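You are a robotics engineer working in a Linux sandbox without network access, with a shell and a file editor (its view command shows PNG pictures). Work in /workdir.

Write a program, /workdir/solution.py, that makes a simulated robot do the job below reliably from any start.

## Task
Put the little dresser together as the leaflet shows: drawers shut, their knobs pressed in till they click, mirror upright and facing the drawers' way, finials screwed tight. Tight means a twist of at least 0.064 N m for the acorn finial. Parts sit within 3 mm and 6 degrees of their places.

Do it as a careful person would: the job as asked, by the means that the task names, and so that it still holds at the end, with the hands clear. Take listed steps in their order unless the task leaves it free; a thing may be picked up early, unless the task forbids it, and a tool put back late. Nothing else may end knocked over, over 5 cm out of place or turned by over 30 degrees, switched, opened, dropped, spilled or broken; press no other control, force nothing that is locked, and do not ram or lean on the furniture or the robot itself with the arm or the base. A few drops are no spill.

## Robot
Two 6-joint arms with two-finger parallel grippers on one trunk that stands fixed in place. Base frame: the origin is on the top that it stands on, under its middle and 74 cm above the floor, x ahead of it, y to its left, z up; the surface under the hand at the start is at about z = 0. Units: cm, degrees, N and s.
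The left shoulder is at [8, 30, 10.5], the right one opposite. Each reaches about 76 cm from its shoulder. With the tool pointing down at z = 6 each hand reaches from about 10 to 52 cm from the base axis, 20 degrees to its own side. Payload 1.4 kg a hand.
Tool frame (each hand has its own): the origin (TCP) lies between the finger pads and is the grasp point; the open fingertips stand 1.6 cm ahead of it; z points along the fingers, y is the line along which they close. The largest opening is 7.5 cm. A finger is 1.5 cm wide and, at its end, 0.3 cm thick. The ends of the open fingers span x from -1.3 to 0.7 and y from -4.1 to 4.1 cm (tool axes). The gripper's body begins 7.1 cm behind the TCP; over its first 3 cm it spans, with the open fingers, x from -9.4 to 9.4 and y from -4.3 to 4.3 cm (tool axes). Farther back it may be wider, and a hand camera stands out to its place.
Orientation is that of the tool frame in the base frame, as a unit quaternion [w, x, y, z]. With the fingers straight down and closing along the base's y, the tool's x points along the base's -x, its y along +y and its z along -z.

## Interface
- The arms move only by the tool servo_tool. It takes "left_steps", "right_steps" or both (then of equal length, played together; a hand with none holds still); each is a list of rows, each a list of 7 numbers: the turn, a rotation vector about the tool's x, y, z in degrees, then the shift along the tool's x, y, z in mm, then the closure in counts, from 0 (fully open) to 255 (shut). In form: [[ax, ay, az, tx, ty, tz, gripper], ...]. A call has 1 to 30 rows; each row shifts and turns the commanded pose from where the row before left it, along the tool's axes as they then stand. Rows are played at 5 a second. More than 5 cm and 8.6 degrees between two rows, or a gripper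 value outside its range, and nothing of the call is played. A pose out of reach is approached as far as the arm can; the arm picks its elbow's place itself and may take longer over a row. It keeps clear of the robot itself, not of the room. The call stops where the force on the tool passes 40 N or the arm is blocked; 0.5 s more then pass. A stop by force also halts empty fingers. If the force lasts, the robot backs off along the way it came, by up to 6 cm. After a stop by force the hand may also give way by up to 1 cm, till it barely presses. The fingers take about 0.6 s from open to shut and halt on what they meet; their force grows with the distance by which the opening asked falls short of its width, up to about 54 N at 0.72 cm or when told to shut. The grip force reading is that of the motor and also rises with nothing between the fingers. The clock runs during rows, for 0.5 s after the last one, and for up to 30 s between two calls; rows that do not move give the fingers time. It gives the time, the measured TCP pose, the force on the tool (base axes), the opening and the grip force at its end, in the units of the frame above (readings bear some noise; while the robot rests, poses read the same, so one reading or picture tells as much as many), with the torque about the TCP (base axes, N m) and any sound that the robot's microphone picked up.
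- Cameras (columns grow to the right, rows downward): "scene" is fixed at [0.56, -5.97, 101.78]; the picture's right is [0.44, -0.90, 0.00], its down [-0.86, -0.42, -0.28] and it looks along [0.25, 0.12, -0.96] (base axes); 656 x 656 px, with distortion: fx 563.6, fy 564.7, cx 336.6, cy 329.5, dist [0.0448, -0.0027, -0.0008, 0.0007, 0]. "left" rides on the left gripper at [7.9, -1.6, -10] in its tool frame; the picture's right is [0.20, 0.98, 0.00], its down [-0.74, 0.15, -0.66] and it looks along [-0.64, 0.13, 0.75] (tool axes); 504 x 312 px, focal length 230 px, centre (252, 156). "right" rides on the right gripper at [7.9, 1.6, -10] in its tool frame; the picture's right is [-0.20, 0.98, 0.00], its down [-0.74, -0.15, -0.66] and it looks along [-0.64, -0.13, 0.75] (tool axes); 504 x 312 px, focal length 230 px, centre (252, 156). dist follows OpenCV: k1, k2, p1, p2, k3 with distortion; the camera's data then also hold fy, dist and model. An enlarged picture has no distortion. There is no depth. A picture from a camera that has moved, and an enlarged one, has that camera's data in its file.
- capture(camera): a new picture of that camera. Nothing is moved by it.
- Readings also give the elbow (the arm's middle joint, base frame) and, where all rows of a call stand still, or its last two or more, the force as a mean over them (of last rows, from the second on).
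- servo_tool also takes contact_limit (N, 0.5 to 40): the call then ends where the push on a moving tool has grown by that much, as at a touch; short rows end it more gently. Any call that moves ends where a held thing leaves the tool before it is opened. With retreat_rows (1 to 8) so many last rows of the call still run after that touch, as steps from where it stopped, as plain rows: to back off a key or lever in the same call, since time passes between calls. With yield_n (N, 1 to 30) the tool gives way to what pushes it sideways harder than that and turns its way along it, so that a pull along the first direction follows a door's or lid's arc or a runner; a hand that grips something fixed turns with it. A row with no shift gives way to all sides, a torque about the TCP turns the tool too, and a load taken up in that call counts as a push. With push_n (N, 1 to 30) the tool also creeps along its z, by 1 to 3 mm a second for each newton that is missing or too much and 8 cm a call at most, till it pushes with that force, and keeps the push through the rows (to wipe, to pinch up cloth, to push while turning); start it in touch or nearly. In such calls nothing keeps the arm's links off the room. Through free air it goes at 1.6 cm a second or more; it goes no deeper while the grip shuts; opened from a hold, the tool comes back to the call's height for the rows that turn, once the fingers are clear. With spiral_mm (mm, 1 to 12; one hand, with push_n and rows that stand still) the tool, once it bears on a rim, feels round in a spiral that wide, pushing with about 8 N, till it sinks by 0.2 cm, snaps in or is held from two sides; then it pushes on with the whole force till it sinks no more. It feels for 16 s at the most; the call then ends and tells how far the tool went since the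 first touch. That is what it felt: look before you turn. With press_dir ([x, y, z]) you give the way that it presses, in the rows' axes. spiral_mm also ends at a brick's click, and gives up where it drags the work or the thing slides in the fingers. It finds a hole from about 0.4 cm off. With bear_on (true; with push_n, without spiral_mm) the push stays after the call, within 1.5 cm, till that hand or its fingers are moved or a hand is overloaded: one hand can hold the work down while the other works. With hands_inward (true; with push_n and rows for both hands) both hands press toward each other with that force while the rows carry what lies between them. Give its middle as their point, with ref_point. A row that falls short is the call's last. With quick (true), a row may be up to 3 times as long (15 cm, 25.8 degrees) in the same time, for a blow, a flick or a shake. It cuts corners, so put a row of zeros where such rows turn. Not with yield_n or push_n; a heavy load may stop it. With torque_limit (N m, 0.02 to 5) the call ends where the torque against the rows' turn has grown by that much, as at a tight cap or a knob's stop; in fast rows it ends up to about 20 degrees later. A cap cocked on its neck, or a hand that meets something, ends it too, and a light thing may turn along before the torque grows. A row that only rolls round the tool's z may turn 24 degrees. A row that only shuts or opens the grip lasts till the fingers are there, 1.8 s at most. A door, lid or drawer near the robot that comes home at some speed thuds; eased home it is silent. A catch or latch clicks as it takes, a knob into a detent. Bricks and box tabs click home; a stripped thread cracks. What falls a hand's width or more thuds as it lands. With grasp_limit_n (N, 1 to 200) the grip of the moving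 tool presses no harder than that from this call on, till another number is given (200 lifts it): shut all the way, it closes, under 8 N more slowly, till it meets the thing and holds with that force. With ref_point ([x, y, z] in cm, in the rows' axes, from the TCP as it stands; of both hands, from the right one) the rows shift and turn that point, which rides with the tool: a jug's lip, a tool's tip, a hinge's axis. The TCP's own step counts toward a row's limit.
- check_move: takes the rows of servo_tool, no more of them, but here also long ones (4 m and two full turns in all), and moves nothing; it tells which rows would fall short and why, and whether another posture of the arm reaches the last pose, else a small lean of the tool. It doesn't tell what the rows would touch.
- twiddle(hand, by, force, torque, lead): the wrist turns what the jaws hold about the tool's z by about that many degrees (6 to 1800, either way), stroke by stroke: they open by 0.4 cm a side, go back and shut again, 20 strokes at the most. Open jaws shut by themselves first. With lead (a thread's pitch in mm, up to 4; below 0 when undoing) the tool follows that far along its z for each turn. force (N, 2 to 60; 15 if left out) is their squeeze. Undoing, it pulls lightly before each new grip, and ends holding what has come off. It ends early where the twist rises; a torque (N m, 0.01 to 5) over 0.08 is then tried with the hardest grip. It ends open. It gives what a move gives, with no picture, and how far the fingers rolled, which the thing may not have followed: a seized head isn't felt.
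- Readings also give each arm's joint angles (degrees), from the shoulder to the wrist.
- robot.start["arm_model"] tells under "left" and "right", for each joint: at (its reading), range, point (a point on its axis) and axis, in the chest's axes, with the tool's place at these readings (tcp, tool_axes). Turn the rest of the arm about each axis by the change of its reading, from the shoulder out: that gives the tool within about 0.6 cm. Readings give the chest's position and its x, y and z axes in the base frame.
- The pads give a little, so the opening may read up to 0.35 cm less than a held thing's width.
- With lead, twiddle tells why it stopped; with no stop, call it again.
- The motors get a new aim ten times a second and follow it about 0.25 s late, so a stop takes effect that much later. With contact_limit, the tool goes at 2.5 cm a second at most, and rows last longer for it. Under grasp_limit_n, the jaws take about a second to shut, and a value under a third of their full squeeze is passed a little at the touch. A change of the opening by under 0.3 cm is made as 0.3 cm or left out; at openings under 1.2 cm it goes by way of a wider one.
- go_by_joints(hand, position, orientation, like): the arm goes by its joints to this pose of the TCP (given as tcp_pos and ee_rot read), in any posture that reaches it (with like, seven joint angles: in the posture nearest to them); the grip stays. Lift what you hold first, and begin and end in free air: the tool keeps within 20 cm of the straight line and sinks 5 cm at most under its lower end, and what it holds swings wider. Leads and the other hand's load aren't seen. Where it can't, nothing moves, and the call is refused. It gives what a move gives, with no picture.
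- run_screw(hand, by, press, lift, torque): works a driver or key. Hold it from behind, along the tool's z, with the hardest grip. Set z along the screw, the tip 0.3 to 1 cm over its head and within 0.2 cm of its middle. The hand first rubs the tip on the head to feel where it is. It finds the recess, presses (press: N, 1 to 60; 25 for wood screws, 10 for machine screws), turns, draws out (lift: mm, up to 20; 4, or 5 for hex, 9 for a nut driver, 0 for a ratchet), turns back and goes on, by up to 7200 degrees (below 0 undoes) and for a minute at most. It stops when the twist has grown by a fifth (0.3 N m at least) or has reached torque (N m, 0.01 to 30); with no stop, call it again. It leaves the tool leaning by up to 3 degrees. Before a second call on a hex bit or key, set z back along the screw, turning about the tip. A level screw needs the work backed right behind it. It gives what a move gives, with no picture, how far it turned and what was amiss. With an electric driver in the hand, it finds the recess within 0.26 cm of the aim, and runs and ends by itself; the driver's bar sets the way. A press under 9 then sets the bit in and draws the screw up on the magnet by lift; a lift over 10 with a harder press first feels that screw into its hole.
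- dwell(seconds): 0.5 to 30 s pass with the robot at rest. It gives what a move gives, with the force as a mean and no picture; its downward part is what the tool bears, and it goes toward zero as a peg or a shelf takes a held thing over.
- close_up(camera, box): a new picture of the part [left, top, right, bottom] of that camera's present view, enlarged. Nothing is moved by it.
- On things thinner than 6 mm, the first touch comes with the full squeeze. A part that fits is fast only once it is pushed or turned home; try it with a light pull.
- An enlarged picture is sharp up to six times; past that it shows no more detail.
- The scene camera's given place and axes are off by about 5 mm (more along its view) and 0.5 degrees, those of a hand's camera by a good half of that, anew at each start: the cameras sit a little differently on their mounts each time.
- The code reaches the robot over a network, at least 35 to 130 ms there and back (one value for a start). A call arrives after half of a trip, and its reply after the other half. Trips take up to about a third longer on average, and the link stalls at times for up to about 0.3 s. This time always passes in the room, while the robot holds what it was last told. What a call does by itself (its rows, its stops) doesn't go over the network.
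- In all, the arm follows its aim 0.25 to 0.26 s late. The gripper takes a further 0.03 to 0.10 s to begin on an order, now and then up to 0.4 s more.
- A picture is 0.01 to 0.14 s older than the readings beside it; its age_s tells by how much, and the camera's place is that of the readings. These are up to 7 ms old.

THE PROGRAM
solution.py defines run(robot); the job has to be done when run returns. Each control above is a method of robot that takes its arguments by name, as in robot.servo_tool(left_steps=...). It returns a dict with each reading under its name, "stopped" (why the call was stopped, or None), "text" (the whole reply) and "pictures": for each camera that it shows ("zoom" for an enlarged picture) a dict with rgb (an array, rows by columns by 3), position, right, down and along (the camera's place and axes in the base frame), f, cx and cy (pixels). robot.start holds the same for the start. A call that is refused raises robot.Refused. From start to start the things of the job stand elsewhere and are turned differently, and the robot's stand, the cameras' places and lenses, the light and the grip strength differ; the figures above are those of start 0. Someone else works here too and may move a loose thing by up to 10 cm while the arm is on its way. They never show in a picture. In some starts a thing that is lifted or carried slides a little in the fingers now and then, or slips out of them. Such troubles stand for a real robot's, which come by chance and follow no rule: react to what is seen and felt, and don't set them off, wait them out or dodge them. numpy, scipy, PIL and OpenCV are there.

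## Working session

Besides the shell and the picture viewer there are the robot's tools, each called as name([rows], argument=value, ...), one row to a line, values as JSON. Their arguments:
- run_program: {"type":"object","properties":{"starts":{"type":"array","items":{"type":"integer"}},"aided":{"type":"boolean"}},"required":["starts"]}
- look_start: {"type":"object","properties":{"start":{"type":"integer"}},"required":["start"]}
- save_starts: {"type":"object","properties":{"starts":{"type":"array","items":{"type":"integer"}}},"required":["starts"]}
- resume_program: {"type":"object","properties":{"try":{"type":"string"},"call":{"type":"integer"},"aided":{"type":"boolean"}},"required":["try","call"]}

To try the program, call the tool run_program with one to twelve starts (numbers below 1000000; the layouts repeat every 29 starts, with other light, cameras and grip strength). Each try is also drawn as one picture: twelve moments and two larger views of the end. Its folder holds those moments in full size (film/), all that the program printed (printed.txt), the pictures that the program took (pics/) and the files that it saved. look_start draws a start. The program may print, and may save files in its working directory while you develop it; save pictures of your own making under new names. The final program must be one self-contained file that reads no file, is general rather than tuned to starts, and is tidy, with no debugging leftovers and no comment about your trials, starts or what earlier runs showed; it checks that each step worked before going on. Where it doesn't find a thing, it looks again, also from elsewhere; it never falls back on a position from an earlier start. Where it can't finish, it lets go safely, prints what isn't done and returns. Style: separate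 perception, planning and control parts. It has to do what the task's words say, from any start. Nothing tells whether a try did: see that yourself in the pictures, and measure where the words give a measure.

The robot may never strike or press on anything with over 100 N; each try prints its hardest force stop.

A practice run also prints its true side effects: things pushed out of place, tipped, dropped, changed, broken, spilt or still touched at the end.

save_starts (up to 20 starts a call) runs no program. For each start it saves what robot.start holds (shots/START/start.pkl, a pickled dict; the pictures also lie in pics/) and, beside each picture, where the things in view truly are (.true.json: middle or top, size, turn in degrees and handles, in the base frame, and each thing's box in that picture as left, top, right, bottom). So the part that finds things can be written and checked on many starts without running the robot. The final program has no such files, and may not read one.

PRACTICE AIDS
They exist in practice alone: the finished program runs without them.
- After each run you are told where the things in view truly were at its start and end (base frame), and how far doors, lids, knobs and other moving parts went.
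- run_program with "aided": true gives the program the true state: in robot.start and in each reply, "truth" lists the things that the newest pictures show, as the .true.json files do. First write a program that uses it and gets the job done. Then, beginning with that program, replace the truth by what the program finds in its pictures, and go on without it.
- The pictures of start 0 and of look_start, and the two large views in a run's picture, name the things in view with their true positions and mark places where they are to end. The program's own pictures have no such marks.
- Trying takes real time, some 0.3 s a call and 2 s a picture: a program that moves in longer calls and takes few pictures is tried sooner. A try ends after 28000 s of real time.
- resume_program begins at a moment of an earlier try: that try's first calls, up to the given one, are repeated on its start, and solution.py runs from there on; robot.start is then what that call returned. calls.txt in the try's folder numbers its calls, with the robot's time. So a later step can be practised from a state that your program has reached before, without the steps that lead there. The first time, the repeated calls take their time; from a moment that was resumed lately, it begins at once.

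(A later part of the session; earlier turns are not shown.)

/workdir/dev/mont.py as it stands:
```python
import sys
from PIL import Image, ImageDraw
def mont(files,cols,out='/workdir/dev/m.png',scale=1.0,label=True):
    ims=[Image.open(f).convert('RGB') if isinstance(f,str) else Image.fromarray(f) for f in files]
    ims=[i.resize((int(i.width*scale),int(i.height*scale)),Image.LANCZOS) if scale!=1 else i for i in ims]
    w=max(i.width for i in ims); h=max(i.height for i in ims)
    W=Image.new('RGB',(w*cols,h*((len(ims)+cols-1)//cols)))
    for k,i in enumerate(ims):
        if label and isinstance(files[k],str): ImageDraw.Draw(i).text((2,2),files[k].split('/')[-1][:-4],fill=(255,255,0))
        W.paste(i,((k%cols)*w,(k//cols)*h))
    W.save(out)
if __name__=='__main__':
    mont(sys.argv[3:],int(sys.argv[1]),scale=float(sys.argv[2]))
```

```bash
cd /workdir; cat src/55_skills.py
```

```text
class Worker:
    """Moves that need both the eyes and the hands: going, looking, taking and putting in."""

    def __init__(self, robot):
        self.link = Link(robot)
        self.bench = Bench(self.link)
        self.planner = Planner(self.bench)

    def travel(self, hand, goal, insist=True):
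        """Goes round everything to a posture. If need be, the other arm makes way."""
        self.unbrace(hand)
        for margin, yielding in ((1.5, False), (1.5, True), (0.8, False)):
            if yielding and not (insist and not hand.other.load and self.rest(hand.other)):
                continue
            way = self.planner.room(hand).path(hand.posture, goal, margin)
            if way is not None:
                with contextlib.suppress(Guarded):
                    return hand.follow(way[1:], 0.8)
        raise Trouble(f'the {hand.side} arm found no free way')

    def rest(self, hand):
        """Draws an arm back over its own base. Tells whether it had to move."""
        self.unbrace(hand)
        if np.abs(hand.posture - REST).max() < 5:
            return False
        self.travel(hand, REST, insist=False)
        return True

    def make_way(self, hand, tools):
        """Sends the other arm to rest unless it is well clear of where a hand is to work."""
        joints = hand.kinematics.solve(np.array(tools))
        if bead_gaps(np.concatenate(hand.body.spheres(joints, hand.gap)[:3], 1), hand.other.bulk()).min() < 4:
            self.rest(hand.other)

    def watch(self, hand, points, **wishes):
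        """Takes a hand's camera to where it sees some points. Tells whether there is such a place."""
        goal = self.planner.vantage(hand, points, **wishes)
        if goal is not None and np.abs(goal - hand.posture).max() > 0.2:
            self.travel(hand, goal, insist=False)
        return goal is not None

    def look(self, hands, subjects, points=None, wide=True, doubt=1.0, also=()):
        """Measures some parts in new pictures, and some more if they show. Tells whether all of the first were seen."""
        views = [self.bench.view(hand) for hand in hands if wide]
        views += [view for view in (self.bench.close_view(hand, points) for hand in hands if points is not None) if view]
        parts = subjects + [part for part in also if part not in subjects]
        for part in parts:
            part.loosen(doubt)
        return bool(views) and set(subjects) <= set(self.bench.measure(views, parts))

    def take(self, part, choice, force=30):
        """Closes a hand on a part, looking at it on the way in."""
        hand, grip = choice.hand, choice.grip
        part.place(choice.start)
        planned = part.pose
        self.make_way(hand, [planned @ grip.tool])
        hand.set_gap(grip.width + self.planner.SPARE)
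        back = self.planner.room(hand).retreat(hand.kinematics.solve(planned @ grip.tool), 3.5)
        self.travel(hand, hand.reach(pose(back) @ planned @ grip.tool))
        for first in (True, False):
            near = apply(part.pose, grip.point + 2.2 * np.array(list(itertools.product((-1, 1), repeat=3))))
            if not self.look([hand], [part], near if not first or part.kind.turned else None, first, 1.0 if first else 0.4):
                part.known = False
                raise Trouble(f'the {part.name} is not where it was')
            if first:
                hand.glide(pose(unit(back) * max(norm(back) - 1.6, 1.9)) @ part.pose @ grip.tool)
        hand.settle(part.pose @ grip.tool, tolerance=0.15 if part.kind.turned else 0.2, tries=2)
        for rise in (0.05, 0.1, 0.2, 0.3):
            shut = moved_beads(hand.pose[None], finger_beads(grip.width - PAD_GIVE))
            if box_gaps(shut, self.planner.obstacles([part]))[0] < 0.2:
                hand.glide(shift(z=rise) @ part.pose @ grip.tool)
        hand.set_gap(0, force)
        if not -0.55 < hand.gap - grip.width < 0.3:
            self.let_go(hand, grip.width)
            raise Trouble(f'the fingers missed the {part.name}')
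        held = inverse(hand.pose) @ part.pose
        axis, point = held[:3, :3] @ grip.axis, apply(held, grip.point)
        held = shift(y=-point[1]) @ turn_about(point, np.cross(axis, EY), angle_between(axis, EY)) @ held
        part.ride(hand.node, hand.pose @ held, ((0.2, 0.08, 0.2), (1.5, 3.0, 1.5)), inverse(held))
        hand.load = part

    def lift(self, hand):
        """Raises what a hand has taken, a little at first in case the fingers have caught something fixed."""
        low = hand.pose
        hand.glide(shift(z=1.5) @ low, pace=0.2, free=False)
        if hand.pose[2, 3] < low[2, 3] + 0.5 and np.abs(hand.push).max() > 0.7:
            name = hand.load.name
            self.let_go(hand)
            raise Trouble(f'the {name} would not lift')
        hand.glide(shift(z=LIFT) @ low, pace=0.3)

    def let_go(self, hand, width=None, retreat=None):
        """Opens the fingers a little and draws them off whatever they held, through some poses if given."""
        part, hand.load = hand.load, None
        if part and part.parent is hand.node:
            part.lay(self.bench.resting(part))
        hand.relax()
        hand.set_gap(min((width or hand.gap + 0.2) + self.planner.SPARE, OPEN))
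        hand.glide(*retreat or [pose(self.planner.room(hand).retreat(hand.posture, 2.0)) @ hand.pose], pace=0.4)

    def move(self, part, choice):
        """Takes a part and sets it down elsewhere."""
        if choice is None:
            raise Trouble(f'the {part.name} cannot be brought into reach')
        hand = choice.hand
        self.take(part, choice)
        self.lift(hand)
        self.make_way(hand, [choice.end @ inverse(part.local)])
        self.travel(hand, hand.reach(shift(z=2.5) @ choice.end @ inverse(part.local)))
        if not self.look([hand], [part], part.corners):
            raise Trouble(f'the {part.name} has left the hand')
        hand.settle(shift(z=0.5) @ choice.end @ inverse(part.local), tolerance=0.12)
        hand.glide(shift(z=-0.05) @ choice.end @ inverse(part.local), pace=0.08, free=False)
        part.lay(choice.end)
        self.let_go(hand)

    def fetch(self, seat, hands, hover, until, liking=None, grip=30, aside=np.eye(4)):
        """Takes a part and carries it to its line, hover short of the seat, in a grip that lets it go in as far as until."""
        part = seat.part
        ends = [seat.pose(hover) @ aside, seat.pose(until)]
        choice = self.planner.choose(part, ends, hands, liking=liking)
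        if choice is None:
            self.move(part, self.planner.station(part, ends, hands))
            choice = self.planner.choose(part, ends, hands, liking=liking)
        if choice is None:
            raise Trouble(f'no grip suits the {part.name}')
        hand = choice.hand
        seat.local = seat.local @ inverse(seat.pose(until)) @ choice.end
        self.take(part, choice, grip)
        if seat.cornered:
            self.planner.pick_corner(hand, seat)
        self.lift(hand)
        self.make_way(hand, [seat.tool(short) for short in (hover, until)])
        self.travel(hand, hand.reach(seat.pose(hover) @ aside @ inverse(part.local)))
        return hand

    @staticmethod
    def swept(hand, tools, gap):
        """Spheres that fill an arm at some poses of its tool: as they lie, and as the robot reads them."""
        joints = hand.kinematics.nearest(tools, hand.offset)
        return [np.concatenate(hand.body.spheres(postures, gap)[:parts], 1).reshape(-1, 4)
                for postures, parts in ((joints, 3), (joints - hand.offset, 2))]

    def watch_entry(self, hand, seat, **wishes):
        """Brings the other hand's camera to where it sees a held part enter."""
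        ahead = self.swept(hand, [seat.tool(seat.depth + 0.6, 1, 1), seat.tool(0)], hand.gap + 1.5)
        self.watch(hand.other, seat.landmarks(), spheres=ahead, **wishes)

    def brace(self, hand, seat, spheres, force, **wishes):
        """Holds the chest down with a hand's shut fingers, clear of some spheres. Tells whether there is room to."""
        self.unbrace(hand)
        if hand.gap > 0.2:
            hand.set_gap(0, 15)
        goal = self.planner.brace(hand, seat, spheres, **wishes)
        if goal is None:
            return False
        local = inverse(self.bench.chest.pose) @ hand.kinematics.forward(goal)
        self.travel(hand, hand.reach(shift(z=2.0) @ self.bench.chest.pose @ local), insist=False)
        self.look([hand], [self.bench.chest])
        hand.bracing = self.bench.chest.pose @ local
        hand.glide(hand.bracing, pace=0.12, free=False)
        hand.press(hand.bracing, -force * EZ, apply(hand.bracing, FINGERTIP))
        return True

    @staticmethod
    def unbrace(hand):
        if hand.bracing is not None:
            hand.bracing = None
            hand.relax()
            hand.glide(shift(z=2.0) @ hand.pose, pace=0.3)

    def check(self, seat, first=False, hands=None):
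        """Measures a part against its seat, with both hands' cameras unless told otherwise."""
        subjects = [seat.part] + (self.bench.posts if seat.part is self.bench.mirror else [seat.base])
        carriers = [node for node in seat.base.chain() if node is not self.bench.board]
        if not self.look(hands or self.link.hands, subjects, seat.landmarks(1.2), first, 1.0 if first else 0.5, carriers):
            raise Trouble(f'the {seat.part.name} or its seat is not where it was')

    def line_up(self, hand, seat, *stage, tolerance=0.1):
        """Brings a held part to a stage of its way, in free air."""
        for _ in range(3):
            hand.settle(seat.tool(*stage), apply(seat.pose(*stage), seat.tip), tolerance, 3)
            self.check(seat)
            aim = seat.pose(*stage)
            miss = apply(aim, seat.tip) - apply(seat.part.pose, seat.tip)
            if norm(np.cross(miss, seat.way_in)) < 1.3 * tolerance and norm(miss) < 0.25 and seat.part.angle_to(aim) < 2:
                break

    def enter(self, hand, seat, force):
        """Lets a held part find its opening, with a light push that sways more and more."""
        self.check(seat, first=True)
        for _ in range(8):
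            self.line_up(hand, seat, seat.depth + 0.35, 1, 1)
            hand.glide(seat.tool(seat.depth - 0.15, 1, 1), pace=0.06, free=False)
            for sway in (0.1, 0.25, 0.45):
                if seat.short() > seat.depth - 0.28:
                    hand.press(seat.tool(min(seat.short(), seat.depth) - 0.2), force * seat.way_in, seat.entry, sway, 14)
            if seat.depth - seat.catch - 0.1 < seat.short() < seat.depth - 0.2:
                hand.press(seat.tool(seat.depth - seat.catch - 0.3), force * seat.way_in, seat.entry, 0.1, 12)
            if self.caught(hand, seat):
                return
        raise Trouble(f'the {seat.part.name} would not go in')

    def hook_in(self, hand, seat, force, forces=()):
        """Lands a held part on its leading corner, draws that against the walls, sinks it and sets the part straight.

        With further forces, it is pushed home as well."""
        self.check(seat, first=True)
        for share in (0.4, 0.3, 0.5) * 3:
            self.line_up(hand, seat, seat.depth + 0.6, 1, 1, tolerance=0.12)
            tip, down = apply(seat.pose(seat.depth), seat.tip), force * seat.way_in
            drawing = -share * force * seat.pose()[:3, :3] @ seat.inward
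            hand.glide(seat.tool(seat.depth - 0.3, 1, 1), pace=0.06, free=False)
            hand.press(seat.tool(seat.depth - 0.35, 1, 1), 0.4 * down, tip, rows=5)
            hand.press(seat.tool(seat.depth - 0.4, -0.4, 1), 0.4 * down + drawing, tip, rows=10)
            for stage, sway in (((seat.depth - 0.6, -0.4, 1), 0.2), ((seat.depth - 0.7, -0.4, 0), 0.1)):
                if norm(seat.aside()) < 0.8:
                    hand.press(seat.tool(*stage), down + 0.7 * drawing, tip, sway, 14)
            if self.caught(hand, seat):
                if not forces or self.push_home(hand, seat, forces):
                    return
                self.draw_back(hand, seat)
        raise Trouble(f'the {seat.part.name} would not go in')

    def caught(self, hand, seat):
        """Tells whether a held part has found its opening. If not, it is drawn back."""
        self.check(seat)
        if seat.short() < seat.depth - seat.catch and norm(seat.aside()) < 0.5:
            return True
        self.draw_back(hand, seat)
        return False

    @staticmethod
    def draw_back(hand, seat):
        hand.relax()
        hand.glide(pose((seat.short(seat.tip) - seat.depth - 0.5) * seat.way_in) @ hand.pose, pace=0.12, free=False)

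    def push_home(self, hand, seat, forces):
        """Pushes a held part on, harder and harder. Tells whether it is then seen in its place."""
        for force in forces:
            hand.press(seat.tool(-0.05), force * seat.way_in, seat.entry, 0.15, 12)
            self.check(seat)
            if seat.short() < (0.1 if force < 10 else 0.2) or seat.short() > seat.depth - 0.2:
                break
        return seat.short() < 0.3 and seat.part.angle_to(seat.pose()) < 3.5

    def leave(self, hand, seat, retreat=None):
        """Lets go of a part in its seat."""
        seat.part.ride(seat.base, seat.pose(max(seat.short(), 0)), seat.play, pose(seat.mouth))
        self.let_go(hand, retreat=retreat)
```

```bash
cd /workdir; cat src/35_bench.py src/60_job.py; cat dev/x.py dev/skip.py
```

```text
class Part(Node):
    """A thing on the bench. It is unknown, lies loose or in its holder, is held, or is fitted to the dresser."""

    def __init__(self, kind):
        super().__init__(kind.name, shape=kind.shape)
        self.kind, self.known, self.fitted, self.play, self.pivot = kind, False, False, None, np.eye(4)

    @property
    def middle(self):
        return apply(self.pose, self.shape.middle)

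    @property
    def corners(self):
        return apply(self.pose, self.shape.corners)

    def angle_to(self, frame):
        return angle_between(self.pose[:3, 2], frame[:3, 2]) if self.kind.turned else distance(self.pose, frame)[1]

    def lay(self, frame):
        """Notes that it lies loose at about this pose."""
        self.parent, self.local, self.known, self.fitted, self.play = None, frame.copy(), True, False, None
        self.loosen()

    def ride(self, parent, frame, play, pivot=np.eye(4)):
        """Notes that it sits in or on something, with some play (cm, degrees) about a frame given in its own."""
        self.parent, self.known, self.fitted, self.play, self.pivot = parent, True, False, play, pivot
        self.place(frame)
        self.loosen()

    def loosen(self, scale=1.0):
        """Allows for the ways in which it can lie otherwise than thought."""
        if self.play:
            self.doubt(*(scale * np.array(spread) for spread in self.play), self.pose @ self.pivot)
        elif self.kind.turned:
            along = unit(self.pose[:3, 2] * (1, 1, 0) + (1e-3, 0, 0))
            self.doubt((0.3 * scale, 0.3 * scale, 0.12), (0, 4 * scale, 5 * scale),
                       pose(self.middle, np.c_[along, np.cross(EZ, along), EZ]))
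        else:
            self.doubt((0.25 * scale, 0.25 * scale, 0.01), (0.05, 0.05, 1.2 * scale), pose(self.middle))


class Bench:
    """What is known of the board and the parts, and the looking that keeps it up to date."""

    def __init__(self, link):
        self.link, self.start = link, link.robot.start['pictures']
        self.overhead = Node('scene camera', camera_pose(self.start['scene']))
        self.board, self.chest = Part(BOARD), Part(CHEST)
        self.kit = [Part(kind) for kind, *_ in KIT]
        self.drawers, self.knobs, (self.rail,), self.posts, (self.mirror,) = (
            [part for part in self.kit if part.kind is kind] for kind in (DRAWER, KNOB, RAIL, POST, MIRROR))
        self.finials = [Part(FINIAL), Part(FINIAL)]
        self.parts = [self.board, self.chest] + self.kit + self.finials

    def known(self):
        return [part for part in self.parts if part.known]

    def scene(self):
        return self.known() + [hand.node for hand in self.link.hands]

    def support(self, points):
        """Height of the board or the table under points."""
        local = apply(inverse(self.board.pose), points)
        return BOARD_TOP * ((np.abs(local[..., 0]) < 36) & (np.abs(local[..., 1]) < 15))

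    def resting(self, part):
        """The pose in which a part comes to lie when it is let go where it is."""
        frame = part.pose
        if part.kind.turned:
            attitude = min(part.kind.attitudes, key=lambda other: abs(other[2, 2] - frame[2, 2]))
            yaw = np.degrees(np.arctan2(frame[0, 2], -frame[1, 2]))
        else:
            attitude = max(part.kind.attitudes, key=lambda other: other[2, :3] @ frame[2, :3])
            yaw = yaw_of(frame[:3, :3] @ attitude[:3, :3].T)
        return flat(*part.middle[:2], self.support(part.middle), yaw) @ attitude

    def view(self, hand=None, box=None, picture=None):
        """A picture from a hand or, with none, from the scene camera."""
        picture = picture or self.link.picture(hand.side if hand else 'scene', box)
        screens = [other.spheres()[0] + (0, 0, 0, 0.4) for other in self.link.hands if other is not hand]
        return View(picture, hand.camera if hand else self.overhead, np.vstack(screens))

    def close_view(self, hand, points, least=130):
        """An enlarged picture round some points, or None if they are not in the camera's field."""
        wide = View(self.start[hand.side if hand else 'scene'], hand.camera if hand else self.overhead)
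        pixels, depths = wide.project(np.asarray(points))
        pixels = pixels[(depths > 3) & wide.inside(pixels, -30)]
        if not len(pixels):
            return None
        size = wide.size * np.clip(max((np.ptp(pixels, axis=0) + 30) / wide.size), least / wide.size[0], 1)
        corner = np.clip((pixels.min(0) + pixels.max(0) - size) / 2, 0, wide.size - size)
        return self.view(hand, np.r_[corner, corner + size])

    def measure(self, views, subjects=()):
        """Fits the cameras' carriers and the subjects to some views. Returns the subjects that were recognised."""
        hands = [hand for hand in self.link.hands if any(view.camera is hand.camera for view in views)]
        carriers = [hand.node for hand in hands] + [self.overhead] * any(view.camera is self.overhead for view in views)
        parts = list(subjects) + [part for part in (self.board, self.chest) if part.known and part not in subjects]
        widened = False
        while True:
            pairs = [(view, part) for view in views for part in parts if self._may_show(view, part)]
            fit = Fit(carriers + [part for part in subjects if part in parts], self.scene())
            for carrier in carriers:
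                fit.hunt([(view, part) for view, part in pairs if carrier in view.camera.chain()
                          and carrier not in part.chain()], [carrier])
            for part in fit.free[len(carriers):]:
                fit.hunt([(view, shown) for view, shown in pairs if part in shown.chain()], [part])
            fit.refine(pairs)
            evidence = {part: fit.evidence(part) for part in parts}
            absent = [part for part, (share, count) in evidence.items() if count and share < 0.33]
            if not absent:
                break
            fit.undo()
            if widened:
                parts = [part for part in parts if part not in absent]
            else:
                widened = True
                for hand in hands:
                    hand.distrust()
        for hand in hands:
            hand.learn(fit.cov_of(hand.node))
        self.last_fit = fit
        return [part for part in subjects if part in parts and evidence[part][1] >= 20]

    @staticmethod
    def _may_show(view, part):
        pixel, depth = view.project(part.middle)
        return depth > -part.shape.radius and (depth < 2 * part.shape.radius
                                               or view.inside(pixel, -1.5 * part.shape.radius * view.focal[0] / depth))

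    def calibrate(self, hand, view):
        """Finds how a hand's camera sits on its mount, from the edges of the fingers."""
        size, view.size = view.size, np.minimum(view.size, (view.size[0], 225))
        fit = Fit([hand.camera], [hand.node])
        fit.hunt([(view, hand.node)])
        fit.refine([(view, hand.node)])
        view.size = size
        if fit.evidence()[0] < 0.35:
            fit.undo()

    def find_board(self):
        """Finds the board with the kit in its holders, and the hands' true places beside it, in the first pictures."""
        solids = list(BOARD.shape.solids)
        for kind, home, *_ in KIT:
            solids += [Solid(*np.split(apply(home, solid.corners), 2), solid.material) for solid in kind.shape.solids]
        views = [self.view(hand, picture=self.start[hand.side]) for hand in self.link.hands]
        overhead = self.view(picture=self.start['scene'])
        for hand, view in zip(self.link.hands, views):
            self.calibrate(hand, view)
        maps = [ColourMap(view, [hand.node for hand in self.link.hands]) for view in [overhead] + views]
        spots = np.stack(np.meshgrid(np.arange(24, 41, 0.8), np.arange(-8, 13, 0.8), 0), -1).reshape(-1, 3)
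        guesses = likely_poses(maps, Shape(solids), CORK, [turn(EZ, yaw) for yaw in range(-104, -75, 2)], spots, 45, 1)
        if not guesses:
            raise Trouble('the board was not found')
        self.board.lay(guesses[0][1])
        for part, (_, home, cm, degrees) in zip(self.kit, KIT):
            part.ride(self.board, self.board.pose @ home, (cm, degrees))
        self.board.loosen(3)
        self.overhead.doubt(0.3, 0.3)
        fit = Fit([self.board, self.overhead], self.scene())
        pairs = [(overhead, part) for part in self.known()]
        fit.hunt(pairs, [self.board])
        fit.refine(pairs)
        self.overhead.doubt(0.1, 0.1)
        for view in views:
            self.measure([view], [part for part in self.kit if part.shape.radius > 4])
        return [overhead] + views

    def find(self, part, views, centre, radius):
        """Searches some views for a part that lies loose within a radius of a point."""
        kind, part.known = part.kind, False
        maps = [ColourMap(view, self.scene()) for view in views]
        step = float(np.clip(kind.shape.radius / 8, 0.35, 1.0))
        spots = np.stack(np.meshgrid(*[np.arange(-radius, radius, step)] * 2, 0), -1).reshape(-1, 3)
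        spots = spots[np.linalg.norm(spots, axis=1) < radius] + (centre[0], centre[1], 0)
        spots[:, 2] = self.support(spots)
        height = apply(kind.attitudes[0], kind.shape.middle)[2] * EZ
        votes = [m.vote(spots + height, kind.colour) for m in maps]
        if kind is not MIRROR:
            spots = spots[np.max([chance * usable for chance, usable in votes], 0) > 0.4]
        yaws = range(0, 360, 30 if kind.turned else 10)
        attitudes = [turn(EZ, yaw) @ attitude for attitude in kind.attitudes
                     for yaw in ([0] if kind.turned and attitude[2, 2] > 0.99 else yaws)]
        best = 0.42, None
        for colours, frame in likely_poses(maps, kind.shape, kind.colour, attitudes, spots, 9 if kind.turned else 16):
            part.lay(frame)
            part.loosen(2.5)
            fit, pairs = Fit([part], self.scene()), [(view, part) for view in views]
            fit.hunt(pairs)
            fit.refine(pairs)
            share, count = fit.evidence()
            if count >= 10 and share + 0.15 * min(colours - 0.4, 0.4) > best[0]:
                best = share + 0.15 * min(colours - 0.4, 0.4), part.pose
        part.known = best[1] is not None
        if part.known:
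            part.lay(best[1])
        self.last_score = best[0]
        return part.known


# ======================================================================================================
# The job
# ======================================================================================================

class Job(Worker):
    def survey(self):
        bench = self.bench
        views = bench.find_board()
        if not bench.find(bench.chest, views, bench.board.middle, 14):
            raise Trouble('the chest was not found')
        for finial in bench.finials:
            bench.find(finial, views, apply(bench.board.pose, (25, -5, 0)), 24)

    def set_chest(self):
        chest = self.bench.chest
        for _ in range(6):
            route = self.planner.chest_route()
            if not route:
                return
            choice = self.planner.drag(route)
            if choice is None:
                raise Trouble('the chest cannot be reached')
            hand = choice.hand
            self.take(chest, choice, 45)
            self.make_way(hand, [frame @ choice.grip.tool for frame in choice.end[::4]])
            hand.glide(*[frame @ inverse(chest.local) for frame in choice.end], pace=0.5, free=False)
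            self.let_go(hand)
            self.look([hand], [chest], doubt=2)

    def drawer_seat(self, index):
        return Seat(self.bench.drawers[index], self.bench.chest, shift((5.3, -5.3)[index], -5.635, 4.02), EY, (0, 9.63, 0), 9.63,
                    0.8, ((0.06, 0.4, 0.08), (0.5, 0.3, 0.6)), (1.5, 0, 0), (0, 0, 0.1))

    def put_drawer(self, index):
        seat = self.drawer_seat(index)
        hand = self.fetch(seat, [self.link.left], seat.depth + 1.8, 3.0)
        grip = inverse(seat.part.local)
        lifting = [shift(z=rise) @ turn_about((0, -0.25, 2.1), EX, lean) @ grip for rise, lean in ((1.5, 5), (3.0, 15), (4.2, 25))]
        shutting = shift(0, -1.25, 1.0) @ turn(EX, 25) @ pose(axes=grip[:3, :3]) @ pose(-FINGERTIP)
        ahead = [seat.pose(3.0) @ tool for tool in [grip] + lifting] + [seat.pose() @ shutting]
        if not self.brace(hand.other, seat, self.swept(hand, ahead, 3.0), 14):
            raise Trouble('there is no room to hold the chest down')
        self.enter(hand, seat, 1.5)
        for short in (6.0, 3.0):
            hand.glide(seat.tool(short), pace=0.15, free=False)
            if seat.short() > short + 0.5:
                hand.press(seat.tool(short), 1.5 * seat.way_in, seat.entry, 0.3, 14)
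                hand.relax()
        self.check(seat)
        if seat.short() > 5:
            raise Trouble('the drawer jams')
        seat.local = shift(z=-0.15) @ seat.local
        self.leave(hand, seat, [seat.part.pose @ tool for tool in lifting])
        self.shut_drawer(hand, seat, shutting)
        self.unbrace(hand.other)

    def shut_drawer(self, hand, seat, shutting):
        self.check(seat, first=True)
        before = seat.pose(seat.short() + 0.9) @ shutting
        above = shift(z=max(hand.pose[2, 3] - before[2, 3], 2.2)) @ before
        hand.glide(above)
        hand.set_gap(0, 15)
        hand.glide(before)
        hand.glide(seat.pose() @ shutting, pace=0.12, free=False)
        for force in (3, 7, 12):
            hand.press(seat.pose() @ shutting, force * seat.way_in, apply(seat.pose() @ shutting, FINGERTIP))
            seat.part.place(seat.pose(np.clip((seat.pose() @ shutting - hand.pose)[:3, 3] @ seat.way_in, 0, 3)))
            hand.relax()
            self.check(seat, first=True)
            if seat.short() < 0.15:
                break
        hand.glide(seat.pose(1.5) @ shutting, shift(z=2.5) @ seat.pose(1.5) @ shutting)
        if seat.short() > 0.25:
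            raise Trouble('the drawer would not shut')

    def knob_seat(self, index):
        return Seat(self.bench.knobs[index], self.bench.drawers[index], shift(0, -0.99, 0.1) @ turn(EX, -90), EZ, (0, 0, 0.88), 0.88,
                    0.3, ((0.02, 0.02, 0.2), (1.0, 1.0, 0)))

    def put_knob(self, index):
        seat = self.knob_seat(index)
        hand = self.fetch(seat, [self.link.left], seat.depth + 1.6, 0, liking=lambda tool: 2 * tool[:3, 2] @ seat.way_in, grip=54)
        if not self.brace(hand.other, seat, self.swept(hand, [seat.tool(0)], 3.5), 22):
            raise Trouble('there is no room to hold the chest down')
        self.link.sounds.clear()
        self.enter(hand, seat, 2.0)
        self.click_in(hand, seat)
        self.leave(hand, seat)
        self.check(seat)
        self.unbrace(hand.other)

    def click_in(self, hand, seat):
        """Presses a knob harder and harder till it is heard. The other hand bears down and pushes back."""
        other = hand.other
        for force in (5, 8, 11, 14, 17, 20, 24):
            if self.link.heard('snap', 'click'):
                break
            holding = -max(22, 10 + force) * EZ - 0.7 * max(force - 7, 0) * seat.way_in
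            try:
                self.link.play({hand: hand.pressing(seat.tool(0), force * seat.way_in, seat.entry, 0.05, 10),
                                other: other.pressing(other.bracing, holding, apply(other.bracing, FINGERTIP))})
            except Blocked:
                break
            self.check(seat)
        self.link.play({hand: hand.easing(), other: other.easing()})
        if not self.link.heard('snap', 'click'):
            raise Trouble('the knob did not click')

    def rail_seat(self):
        return Seat(self.bench.rail, self.bench.chest, shift(0, 2.07, 6.6), -EZ, (0, 0, 0), 0.8, 0.4,
                    ((0.05, 0.05, 0.1), (3.0, 0.5, 0.4)), (11, 3.2, 0), (0.35, 0.3, 0), (6.0, 0.4, 0))

    def post_seat(self, index):
        return Seat(self.bench.posts[index], self.bench.chest, flat((-8.8, 8.8)[index], 2.07, 6.64, 180 * index), -EZ, (0, 0, 0), 1.95, 0.5,
                    ((0.03, 0.03, 0.15), (1.0, 1.0, 1.5)), (7, 7, 0), (0.35, 0.35, 0), (0.6, 0.6, 0))

    def put_tenon(self, seat):
        """Sets the rail or a post into the chest's top, while the other hand holds the chest down and watches."""
        hand = self.fetch(seat, self.link.hands, seat.depth + 2.0, 0, grip=54)
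        ahead = self.swept(hand, [seat.tool(seat.depth + 0.6, 1, 1), seat.tool(0)], hand.gap + 1.5)
        across = seat.entry - hand.camera.pose[:3, 3]
        braced = self.brace(hand.other, seat, ahead, 16, blind=5.0, across=across)
        if not braced:
            self.watch_entry(hand, seat, across=across)
        self.hook_in(hand, seat, 5.0 if braced else 2.2, (5, 10, 15, 20, 27))
        self.leave(hand, seat)
        self.check(seat)
        self.unbrace(hand.other)

    def mirror_seat(self):
        return Seat(self.bench.mirror, self.bench.chest, shift(0, 2.11, 10.84), -EZ, (0, -0.04, 7.52), 2.73, 0.6,
                    ((0.1, 0.08, 0.05), (9.0, 0.3, 0.4)), (0, 2.5, 0), (0.1, 0, 0), (7.9, 0, 0))

    def put_mirror(self):
        seat, axes = self.mirror_seat(), self.bench.chest.pose[:3, :3]
        hover = seat.depth + 0.8
        hand = self.fetch(seat, self.link.hands, hover, 0, grip=45, aside=shift(y=-3.0))
        self.watch_entry(hand, seat, across=axes[:, 0], toward=axes[:, 1])
        self.check(seat, first=True)
        self.pass_between(hand, seat, hover)
        self.hook_in(hand, seat, 1.5)
        self.line_up(hand, seat, 1.7)
        hand.glide(seat.tool(0), pace=0.08, free=False)
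        if not self.push_home(hand, seat, (1.5, 3, 6)):
            raise Trouble('the mirror would not go into its cradles')
        self.set_upright(hand, seat)

    def set_upright(self, hand, seat):
        """Lets go of the hung mirror. It rolls back on its pins till they meet the cradles' cheeks, so it starts leaning forward."""
        mirror, lean = seat.part, 7.0
        for tries_left in range(4, -1, -1):
            held, play, pivot, pin = mirror.local, mirror.play, mirror.pivot, apply(seat.pose(), MIRROR_PINS)
            hand.press(turn_about(pin, seat.pose()[:3, 0], lean) @ seat.tool(0), 2 * seat.way_in, pin, rows=12)
            hand.relax()
            hand.load = None
            mirror.ride(seat.base, seat.pose(), seat.play, pose(MIRROR_PINS))
            for gap in (1.7, 2.2, 2.8, 3.6, 4.6):
                hand.set_gap(gap)
            self.check(seat, first=True)
            hand.glide(mirror.pose @ inverse(held))
            self.check(seat)
            if abs(self.mirror_lean()) < 3.2 or not tries_left:
                break
            lean = float(np.clip(lean - 0.7 * self.mirror_lean(), 2, 14))
            hand.set_gap(0, 20)
            mirror.ride(hand.node, mirror.pose, play, pivot)
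            hand.load = mirror
        hand.glide(pose(self.planner.room(hand).retreat(hand.posture, 2.5)) @ hand.pose, pace=0.3)

    def mirror_lean(self):
        return np.degrees(difference(self.bench.chest.pose, self.bench.mirror.pose)[3])

    def pass_between(self, hand, seat, hover):
        """Brings the mirror in between the cradles from the front."""
        for _ in range(5):
            for _ in range(2):
                hand.settle(seat.pose(hover) @ shift(y=-1.7) @ inverse(seat.part.local), tries=3)
                self.check(seat)
            hand.glide(seat.tool(hover), pace=0.12, free=False)
            self.check(seat)
            if norm(seat.aside()) < 0.5 and seat.part.angle_to(seat.pose()) < 3:
                return
        raise Trouble('the mirror would not pass between the posts')

    def steps(self):
        return [('survey', self.survey), ('chest', self.set_chest), ('drawer0', lambda: self.put_drawer(0)),
                ('drawer1', lambda: self.put_drawer(1)), ('knob0', lambda: self.put_knob(0)), ('knob1', lambda: self.put_knob(1)),
                ('rail', lambda: self.put_tenon(self.rail_seat())), ('post0', lambda: self.put_tenon(self.post_seat(0))), ('post1', lambda: self.put_tenon(self.post_seat(1))),
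                ('mirror', self.put_mirror)]
def fin(self):
    B=self.bench
    for i in (0,1):
        f=B.finials[0]; seat=Seat(f,B.posts[i],shift(z=14.45),-EZ,(0,0,0),1.05,0.15,((0.05,0.05,0.3),(3,3,0)))
        for h in self.link.hands:
            out=[]
            for tilt in (20,30,40,50,60,70,80,90):
                out.append(5*len(self.planner.swing(h,f,seat.pose(),[Grip(np.array([0,0,2.0]),EY,-tilt,0.7,2.4,0).tool],3.4)))
            print(i,h.side[0],out,end=' ')
        for f in B.finials:
            seat.part=f; c=self.planner.choose(f,[seat.pose(2.5),seat.pose(0.8)],self.link.hands)
            print('|',c and '%s %.0f>%.0f'%(c.hand.side[0],angle_between((c.start@c.grip.tool)[:3,2],-EZ),angle_between((c.end@c.grip.tool)[:3,2],-EZ)),end=' ')
_steps2=Job.steps
Job.steps=lambda self:_steps2(self)+[('fin',lambda:fin(self))]
_steps=Job.steps
def steps(self):
    def wrap_(name,step):
        def f():
            if name.startswith(('drawer','knob')): return
            step()
        return f
    return [(n,wrap_(n,s)) for n,s in _steps(self)]
Job.steps=steps
```

```bash
cd /workdir; cat dev/harness.py dev/mock.py dev/mk.sh dev/lib.py dev/lg.sh; ls runs | tail -8; ls runs/030_start17 | grep state; ls runs/030_start11 | grep state
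```

```text
# ---------------------------------------------------------------- development harness
import pickle, io, base64, time, traceback, zlib
np.set_printoptions(precision=2, suppress=True, linewidth=200)
KINDS = {k.name: k for k in (BOARD, CHEST, DRAWER, KNOB, RAIL, POST, MIRROR, FINIAL)}
DEV = dict(calls=0, pics=0, t=0.0, n=0, log=open('log.txt', 'w') if 'OFFLINE' not in globals() else None, cpu=time.process_time())
CLASSES = {c.__name__: c for c in list(globals().values()) if isinstance(c, type) and c.__module__ == Job.__module__}

def log(*a, show=False):
    s = '[%d %.0fs] ' % (DEV['calls'], DEV['t']) + ' '.join(str(x) for x in a)
    if DEV['log']: DEV['log'].write(s + '\n'); DEV['log'].flush()
    if show or DEV.get('verbose'): print(s)

def dumps(obj, job):
    ids = {id(job.link.robot): ('robot',), id(job.bench.start): ('start',)}
    for n, k in KINDS.items(): ids[id(k)] = ('kind', n); ids[id(k.shape)] = ('shape', n)
    for n, c in CLASSES.items(): ids[id(c)] = ('class', n)
    for h in job.link.hands: ids[id(h.node.shape)] = ('fingers', h.gap)
    class P(pickle.Pickler):
        def persistent_id(self, o): return ids.get(id(o))
    f = io.BytesIO(); P(f).dump(obj); return f.getvalue()

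def loads(data, robot, start):
    class U(pickle.Unpickler):
        def persistent_load(self, p):
            return {'robot': lambda: robot, 'start': lambda: start, 'kind': lambda: KINDS[p[1]], 'shape': lambda: KINDS[p[1]].shape,
                    'class': lambda: CLASSES[p[1]], 'fingers': lambda: finger_shape(p[1])}[p[0]]()
    return U(io.BytesIO(data)).load()

View.__getstate__ = lambda self: {k: v for k, v in self.__dict__.items() if k not in ('rgb', 'looks')}
def around(cls, name):
    def deco(f):
        old = getattr(cls, name); setattr(cls, name, lambda self, *a, **k: f(old, self, *a, **k))
    return deco

@around(View, '__init__')
def _(old, self, picture, *a, **k):
    old(self, picture, *a, **k); self.meta = {k: v for k, v in picture.items() if k != 'rgb'}

@around(Link, 'call')
def _(old, self, name, **k):
    r = old(self, name, **k); DEV['calls'] += 1; DEV['t'] = r.get('t', DEV['t'])
    if name in ('capture', 'close_up'):
        DEV['pics'] += 1; key = k['camera'] if name == 'capture' else 'zoom'
        r['pictures'][key]['file'] = '%03d_%s' % (DEV['calls'], key)
        cv2.imwrite('p%s.png' % r['pictures'][key]['file'], np.ascontiguousarray(r['pictures'][key]['rgb'][..., ::-1]), [cv2.IMWRITE_PNG_COMPRESSION, 1])
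    else:
        DEV['reply'] = r
        extra = [l for l in str(r.get('text', '')).split('\n') if not l.startswith(('left_', 'right_', 't:', 'chest '))]
        extra = [l for l in extra if l.strip() and 'joints allow a turn' not in l]
        if extra or r.get('stopped'): log('REPLY', extra, r.get('stopped'), [a for a in r if not a.startswith(('left', 'right', 'chest')) and a not in ('t', 'text', 'stopped', 'pictures')])
    if r.get('truth'): DEV['truth'] = r['truth']
    return r

@around(Bench, 'measure')
def _(old, self, views, subjects=()):
    job = DEV['job']
    if DEV['log'] and DEV.get('dump', True):
        DEV['n'] += 1; open('m%04d.pkl' % DEV['calls'], 'wb').write(dumps((job, views, list(subjects)), job))
    before = [n.pose for n in list(subjects) + [h.node for h in self.link.hands]]; t = time.process_time()
    r = old(self, views, subjects); fit = self.last_fit
    log('  measure', len(views), ' '.join('%s ev %.2f/%d mv %.2f/%.1f' % (p.name, *fit.evidence(p), *distance(b, p.pose)) + ('' if p in r else ' ABSENT') for p, b in zip(subjects, before)),
        'hands', ' '.join('%.2f/%.1f' % distance(b, h.pose) for b, h in zip(before[-2:], self.link.hands)), 'cpu %.1f' % (time.process_time() - t))
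    return r

@around(Hand, 'aims')
def _(old, self, postures):
    slack = self.kinematics.slack(np.atleast_2d(postures))
    if slack.min() < 2.5: log('  near limit', self.side, np.atleast_2d(postures)[slack.argmin()].round(1))
    return old(self, postures)

@around(Hand, 'aim_anew')
def _(old, self, command):
    b = self.push
    try: old(self, command)
    finally: log('  AIM ANEW', self.side, b, '->', self.push)

@around(Hand, 'glide')
def _(old, self, *tools, **k):
    q = self.posture; old(self, *tools, **k); goal = self.kinematics.solve(tools[-1])
    log('  glide', self.side, 'want', goal - q, 'left', goal - self.posture, 'err', tools[-1][:3, 3] - self.pose[:3, 3])

@around(Hand, 'press')
def _(old, self, tool, force, point, *a, **k):
    local = apply(inverse(self.pose), point); old(self, tool, force, point, *a, **k)
    log('  press', self.side, force.round(1), a, 'moved', apply(self.pose, local) - point, 'turned', np.degrees(rotvec(self.pose @ inverse(tool))).round(1))

@around(Hand, 'set_gap')
def _(old, self, gap, force=None):
    old(self, gap, force); log('  gap', self.side, gap, force, '->', self.gap, DEV['reply'].get(self.side + '_grasp_force'))

@around(Worker, 'travel')
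def _(old, self, hand, goal, *a, **k):
    t = time.process_time(); old(self, hand, goal, *a, **k)
    log(' travel', hand.side, 'to', hand.pose[:3, 3], 'q', goal.round(0), 'left', goal - hand.posture, 'cpu %.1f' % (time.process_time() - t))

@around(Worker, 'take')
def _(old, self, part, choice, *a, **k):
    tool = choice.start @ choice.grip.tool
    log('take', part.name, choice.hand.side, 'z', tool[:3, 2], 'x', tool[:3, 0], 'depth', apply(inverse(choice.grip.tool), choice.grip.point)[2].round(2), 'score %.2f' % choice.score)
    return old(self, part, choice, *a, **k)

@around(Worker, 'check')
def _(old, self, seat, *a, **k):
    try: return old(self, seat, *a, **k)
    finally: log(' check', seat.part.name, 'in %.2f tip %.2f' % (seat.depth - seat.short(), seat.depth - seat.short(seat.tip)), 'aside', seat.base.pose[:3, :3].T @ seat.aside(), 'turn', np.degrees(difference(seat.pose(), seat.part.pose)[3:]).round(1))

def run(robot):
    if globals().get('RESUME'):
        job, first, DEV['t'], start = loads(zlib.decompress(base64.b64decode(RESUME)), robot, None)
        job.bench.start = {k: dict(v, rgb=np.zeros(v['shape'], np.uint8)) for k, v in start.items()}
        DEV['calls'] = RESUME_CALL
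    else:
        job, first = Job(robot), 0
    DEV['job'] = job
    for h in job.link.hands: h.__dict__.setdefault('bent', np.zeros(6))
    start = {k: dict({a: b for a, b in v.items() if a != 'rgb'}, shape=v['rgb'].shape) for k, v in job.bench.start.items()}
    for k, v in job.bench.start.items(): v['file'] = '000_' + k
    wall = time.time()
    for index, (name, step) in list(enumerate(job.steps()))[first:]:
        if DEV['log']: open('state_%s_%d.pkl' % (name, DEV['calls']), 'wb').write(dumps((job, index, DEV['t'], start), job))
        log('==', name)
        try: job.attempt(name, step) if hasattr(job, 'attempt') else step()
        except Exception as e:
            log('FAILED', name, repr(e), show=True); log(traceback.format_exc(), show=not isinstance(e, Trouble)); break
        if name == globals().get('LAST'):
            if DEV['log']: open('state_end_%d.pkl' % DEV['calls'], 'wb').write(dumps((job, index + 1, DEV['t'], start), job))
            break
    log('end pics', DEV['pics'], 'cpu %.0f' % (time.process_time() - DEV['cpu']), 'wall %.0f' % (time.time() - wall), show=True)
from lib import *
# belief is truth: checks planning only
class Mock:
    class Refused(Exception): pass
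    def __init__(s,st): s.start=pickle.load(open(f'/workdir/shots/{st}/start.pkl','rb')); s.t=0
    def servo_tool(s,**k):
        r={'stopped':None}; job=DEV['job']; n=0
        for h in job.link.hands:
            rows=k.get(h.side+'_steps')
            if rows:
                n=len(rows); assert n<=30
                for row in rows:
                    assert norm(row[:3])<=8.6 and norm(row[3:6])<=50,row
                    s.cmd[h]=displaced(s.cmd[h],np.r_[np.array(row[3:6])/10,np.radians(row[:3])])
                q=h.kinematics.solve(s.cmd[h]); a=np.zeros(7); a[JOINTS]=q*h.kinematics.signs+SQUARE
                r[h.side+'_joint angles']=a; g=7.5*(1-rows[-1][6]/255)
                r[h.side+'_finger_gap']=max(g,s.width.get(h,0)-0.1)
                if g>s.width.get(h,0)+0.3 and h.gap<g-0.3: s.width[h]=0
        s.t+=n*0.2+0.6; r['t']=s.t; r.update(left_force=0,right_force=0,text=''); r['heard']='snap'; return r
Hand.bending=lambda self,*a: np.zeros(6)
Leads.lead=lambda self,w: 0*self.values[:,1]*w
Worker.look=lambda self,hands,subjects,*a,**k: DEV.__setitem__('pics',DEV['pics']+len(hands)) or True
_take=Worker.take
def take(self,part,choice,*a,**k):
    R=self.link.robot; sg=Hand.set_gap
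    def set_gap(h,gap,force=None):
        if gap==0: R.width[h]=choice.grip.width
        sg(h,gap,force)
    Hand.set_gap=set_gap
    try: return _take(self,part,choice,*a,**k)
    finally: Hand.set_gap=sg
Worker.take=take
_follow=Hand.follow
def follow(self,way,pace=1.0,free=True):
    P=DEV['job'].planner; room=P.room(self); B=P.bench
    room.obstacles=room.obstacles[:2]; g=room.clearance(paced(self.kinematics,np.vstack([self.posture,way]),1.0))
    if g.min()<0.4:
        import inspect; log('TIGHT',self.side,g.min().round(1),[f.function for f in inspect.stack()[1:9] if f.function not in ('_','<lambda>','glide','run','<module>')],show=True)
    return _follow(self,way,pace,free)
Hand.follow=follow
def survey(self):
    B=self.bench; T=things(DEV['st']); R=self.link.robot
    R.cmd={h:h.command.copy() for h in self.link.hands}; R.width={}
    B.board.lay(truepose([t for t in T if 'board' in t['name']][0])); B.chest.lay(truepose([t for t in T if 'chest' in t['name']][0]))
    for part,(_,home,cm,dg) in zip(B.kit,KIT): part.ride(B.board,B.board.pose@home,(cm,dg))
    for f,t in zip(B.finials,[t for t in T if 'finial' in t['name']]): f.lay(truepose(t)); f.lay(B.resting(f))
Job.survey=survey
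if __name__=='__main__':
    DEV['verbose']='-v' in sys.argv
    for a in sys.argv[1:]:
        if a.endswith('.py'): exec(open(a).read())
    for st in [int(a) for a in sys.argv[1:] if a.isdigit()] or range(20):
        DEV.update(st=st,calls=0,pics=0,t=0,cpu=time.process_time()); print(st,end=' '); run(Mock(st))
#!/bin/bash
# mk.sh "extras" starts...
x=$1; shift; a=(); b=(); i=0; for s in "$@"; do if ((i++%2)); then b+=($s); else a+=($s); fi; done
cd /workdir/dev; (python3 mock.py $x ${a[@]} > /tmp/a.txt 2>&1 & python3 mock.py $x ${b[@]} > /tmp/b.txt 2>&1; wait)
cat /tmp/a.txt /tmp/b.txt | sed 's/\[[0-9]* [0-9]*s\] TIGHT [a-z]* \(0.[0-3]\|-0.[0-2]\) .*//' | tr -d '\n' | sed 's/wall [0-9]*/\n/g; s/  */ /g; s/\[ /[/g; s/ \]/]/g' | tr -d "'" | cut -c1-${W:-700}
import sys,pickle,json,time,os,glob
sys.path.insert(0,'/workdir/dev')
for _f in sorted(glob.glob('/workdir/src/*.py')): exec(compile(open(_f).read(),_f,'exec'))
OFFLINE=True
exec(compile(open('/workdir/dev/harness.py').read(),'/workdir/dev/harness.py','exec'))
from mont import mont
np.set_printoptions(precision=2,suppress=True,linewidth=200)
def campose(p):
    R=Rotation.from_matrix(np.c_[p['right'],p['down'],p['along']]).as_matrix(); return pose(p['position'],R)
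def draw(view,nodes,scene,up=1,im=None):
    im=cv2.resize(view.rgb,None,fx=up,fy=up,interpolation=cv2.INTER_CUBIC) if im is None else im
    for n in nodes:
        o=Outline(view,n,scene,spacing=6/up,most=3000)
        if len(o.points)==0: continue
        for u in o.in_picture()[0]:
            x,y=np.round((u+0.5)*up-0.5).astype(int); im[y,x]=(255,255,0) if im[y,x].mean()<150 else (255,0,0)
    return im
MAKE={'little teal chest':'chest','little drawer':'drawer','scalloped rail':'rail','mirror post':'post','arched mirror':'mirror','brass drawer knob':'knob','acorn finial':'finial','dresser project board':'board'}
def truepose(t):
    k=MAKE[t['name']]; c=np.array(t['centre'],float); F=flat(*c,t['yaw'])
    if k=='board': return F@shift(z=-1.4)
    if k=='chest': return F@shift(z=-4.3)
    if k=='drawer': return F@turn(EX,-1.8)@shift(y=-4.3)
    if k=='rail': return F@shift(z=-1.75)
    if k=='post': return F@shift(-0.5,0,-7.75)
    if k=='mirror': return F@shift(z=-7.2)
    if k=='knob': return F@turn(EX,-90)@shift(z=0.7)
    if k=='finial': return F@turn(EX,t['tilt'])@shift(z=-1.7)
def things(start):
    out=[]
    for c in ('scene','left','right'):
        for t in json.load(open(f'/workdir/shots/{start}/pics/000_{c}.true.json'))['things']:
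            if t['name'] in MAKE and not any(t['centre']==o['centre'] and t['name']==o['name'] for o in out): out.append(t)
    return out
def why(room,q):
    arm,gr,fi,tools=room.body.spheres(np.atleast_2d(q),room.gap)
    for nm,s in (('arm',arm[:,3:]),('gripper',gr),('fingers',fi)):
        g=[round(float(box_gaps(s,[o])[0]),1) for o in room.obstacles]; print(nm,g,'other',bead_gaps(s,room.others).round(1),'self',bead_gaps(s,arm[:,:9]).round(1))
from PIL import Image
def load_measure(run,call):
    run=run if '/' in run else '/workdir/runs/'+run
    job,views,subjects=loads(open(f'{run}/m{call:04d}.pkl','rb').read(),None,None); DEV['job']=job
    for v in views:
        m=dict(v.meta); m['rgb']=np.array(Image.open(f"{run}/pics/{m['file']}.png" if m['file'].startswith('000') else f"{run}/p{m['file']}.png").convert('RGB')); size=v.size
        View.__init__(v,m,v.camera,v.screens); v.meta=m
    return job,views,subjects
#!/bin/bash
# lg.sh RUN FROMCALL TOCALL [grep -v pattern]
awk -v a=$2 -v b=$3 '/^\[/{n=substr($1,2)+0; if(n>=a&&n<=b)print}' /workdir/runs/$1/log.txt | grep -v "${4:-zzzz}" | sed 's/  */ /g; s/\[ /[/g; s/ \]/]/g' | cut -c1-${5:-190}
029_start11
029_start17
029_start4
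030_start11
030_start17
030_start4
031_start11
032_start11
state_chest_0.pkl
state_drawer0_13.pkl
state_drawer1_13.pkl
state_knob0_13.pkl
state_knob1_13.pkl
state_mirror_211.pkl
state_post0_81.pkl
state_post1_150.pkl
state_rail_13.pkl
state_survey_0.pkl
state_chest_0.pkl
state_drawer0_12.pkl
state_drawer1_12.pkl
state_knob0_12.pkl
state_knob1_12.pkl
state_mirror_223.pkl
state_post0_95.pkl
state_post1_156.pkl
state_rail_12.pkl
state_survey_0.pkl
```

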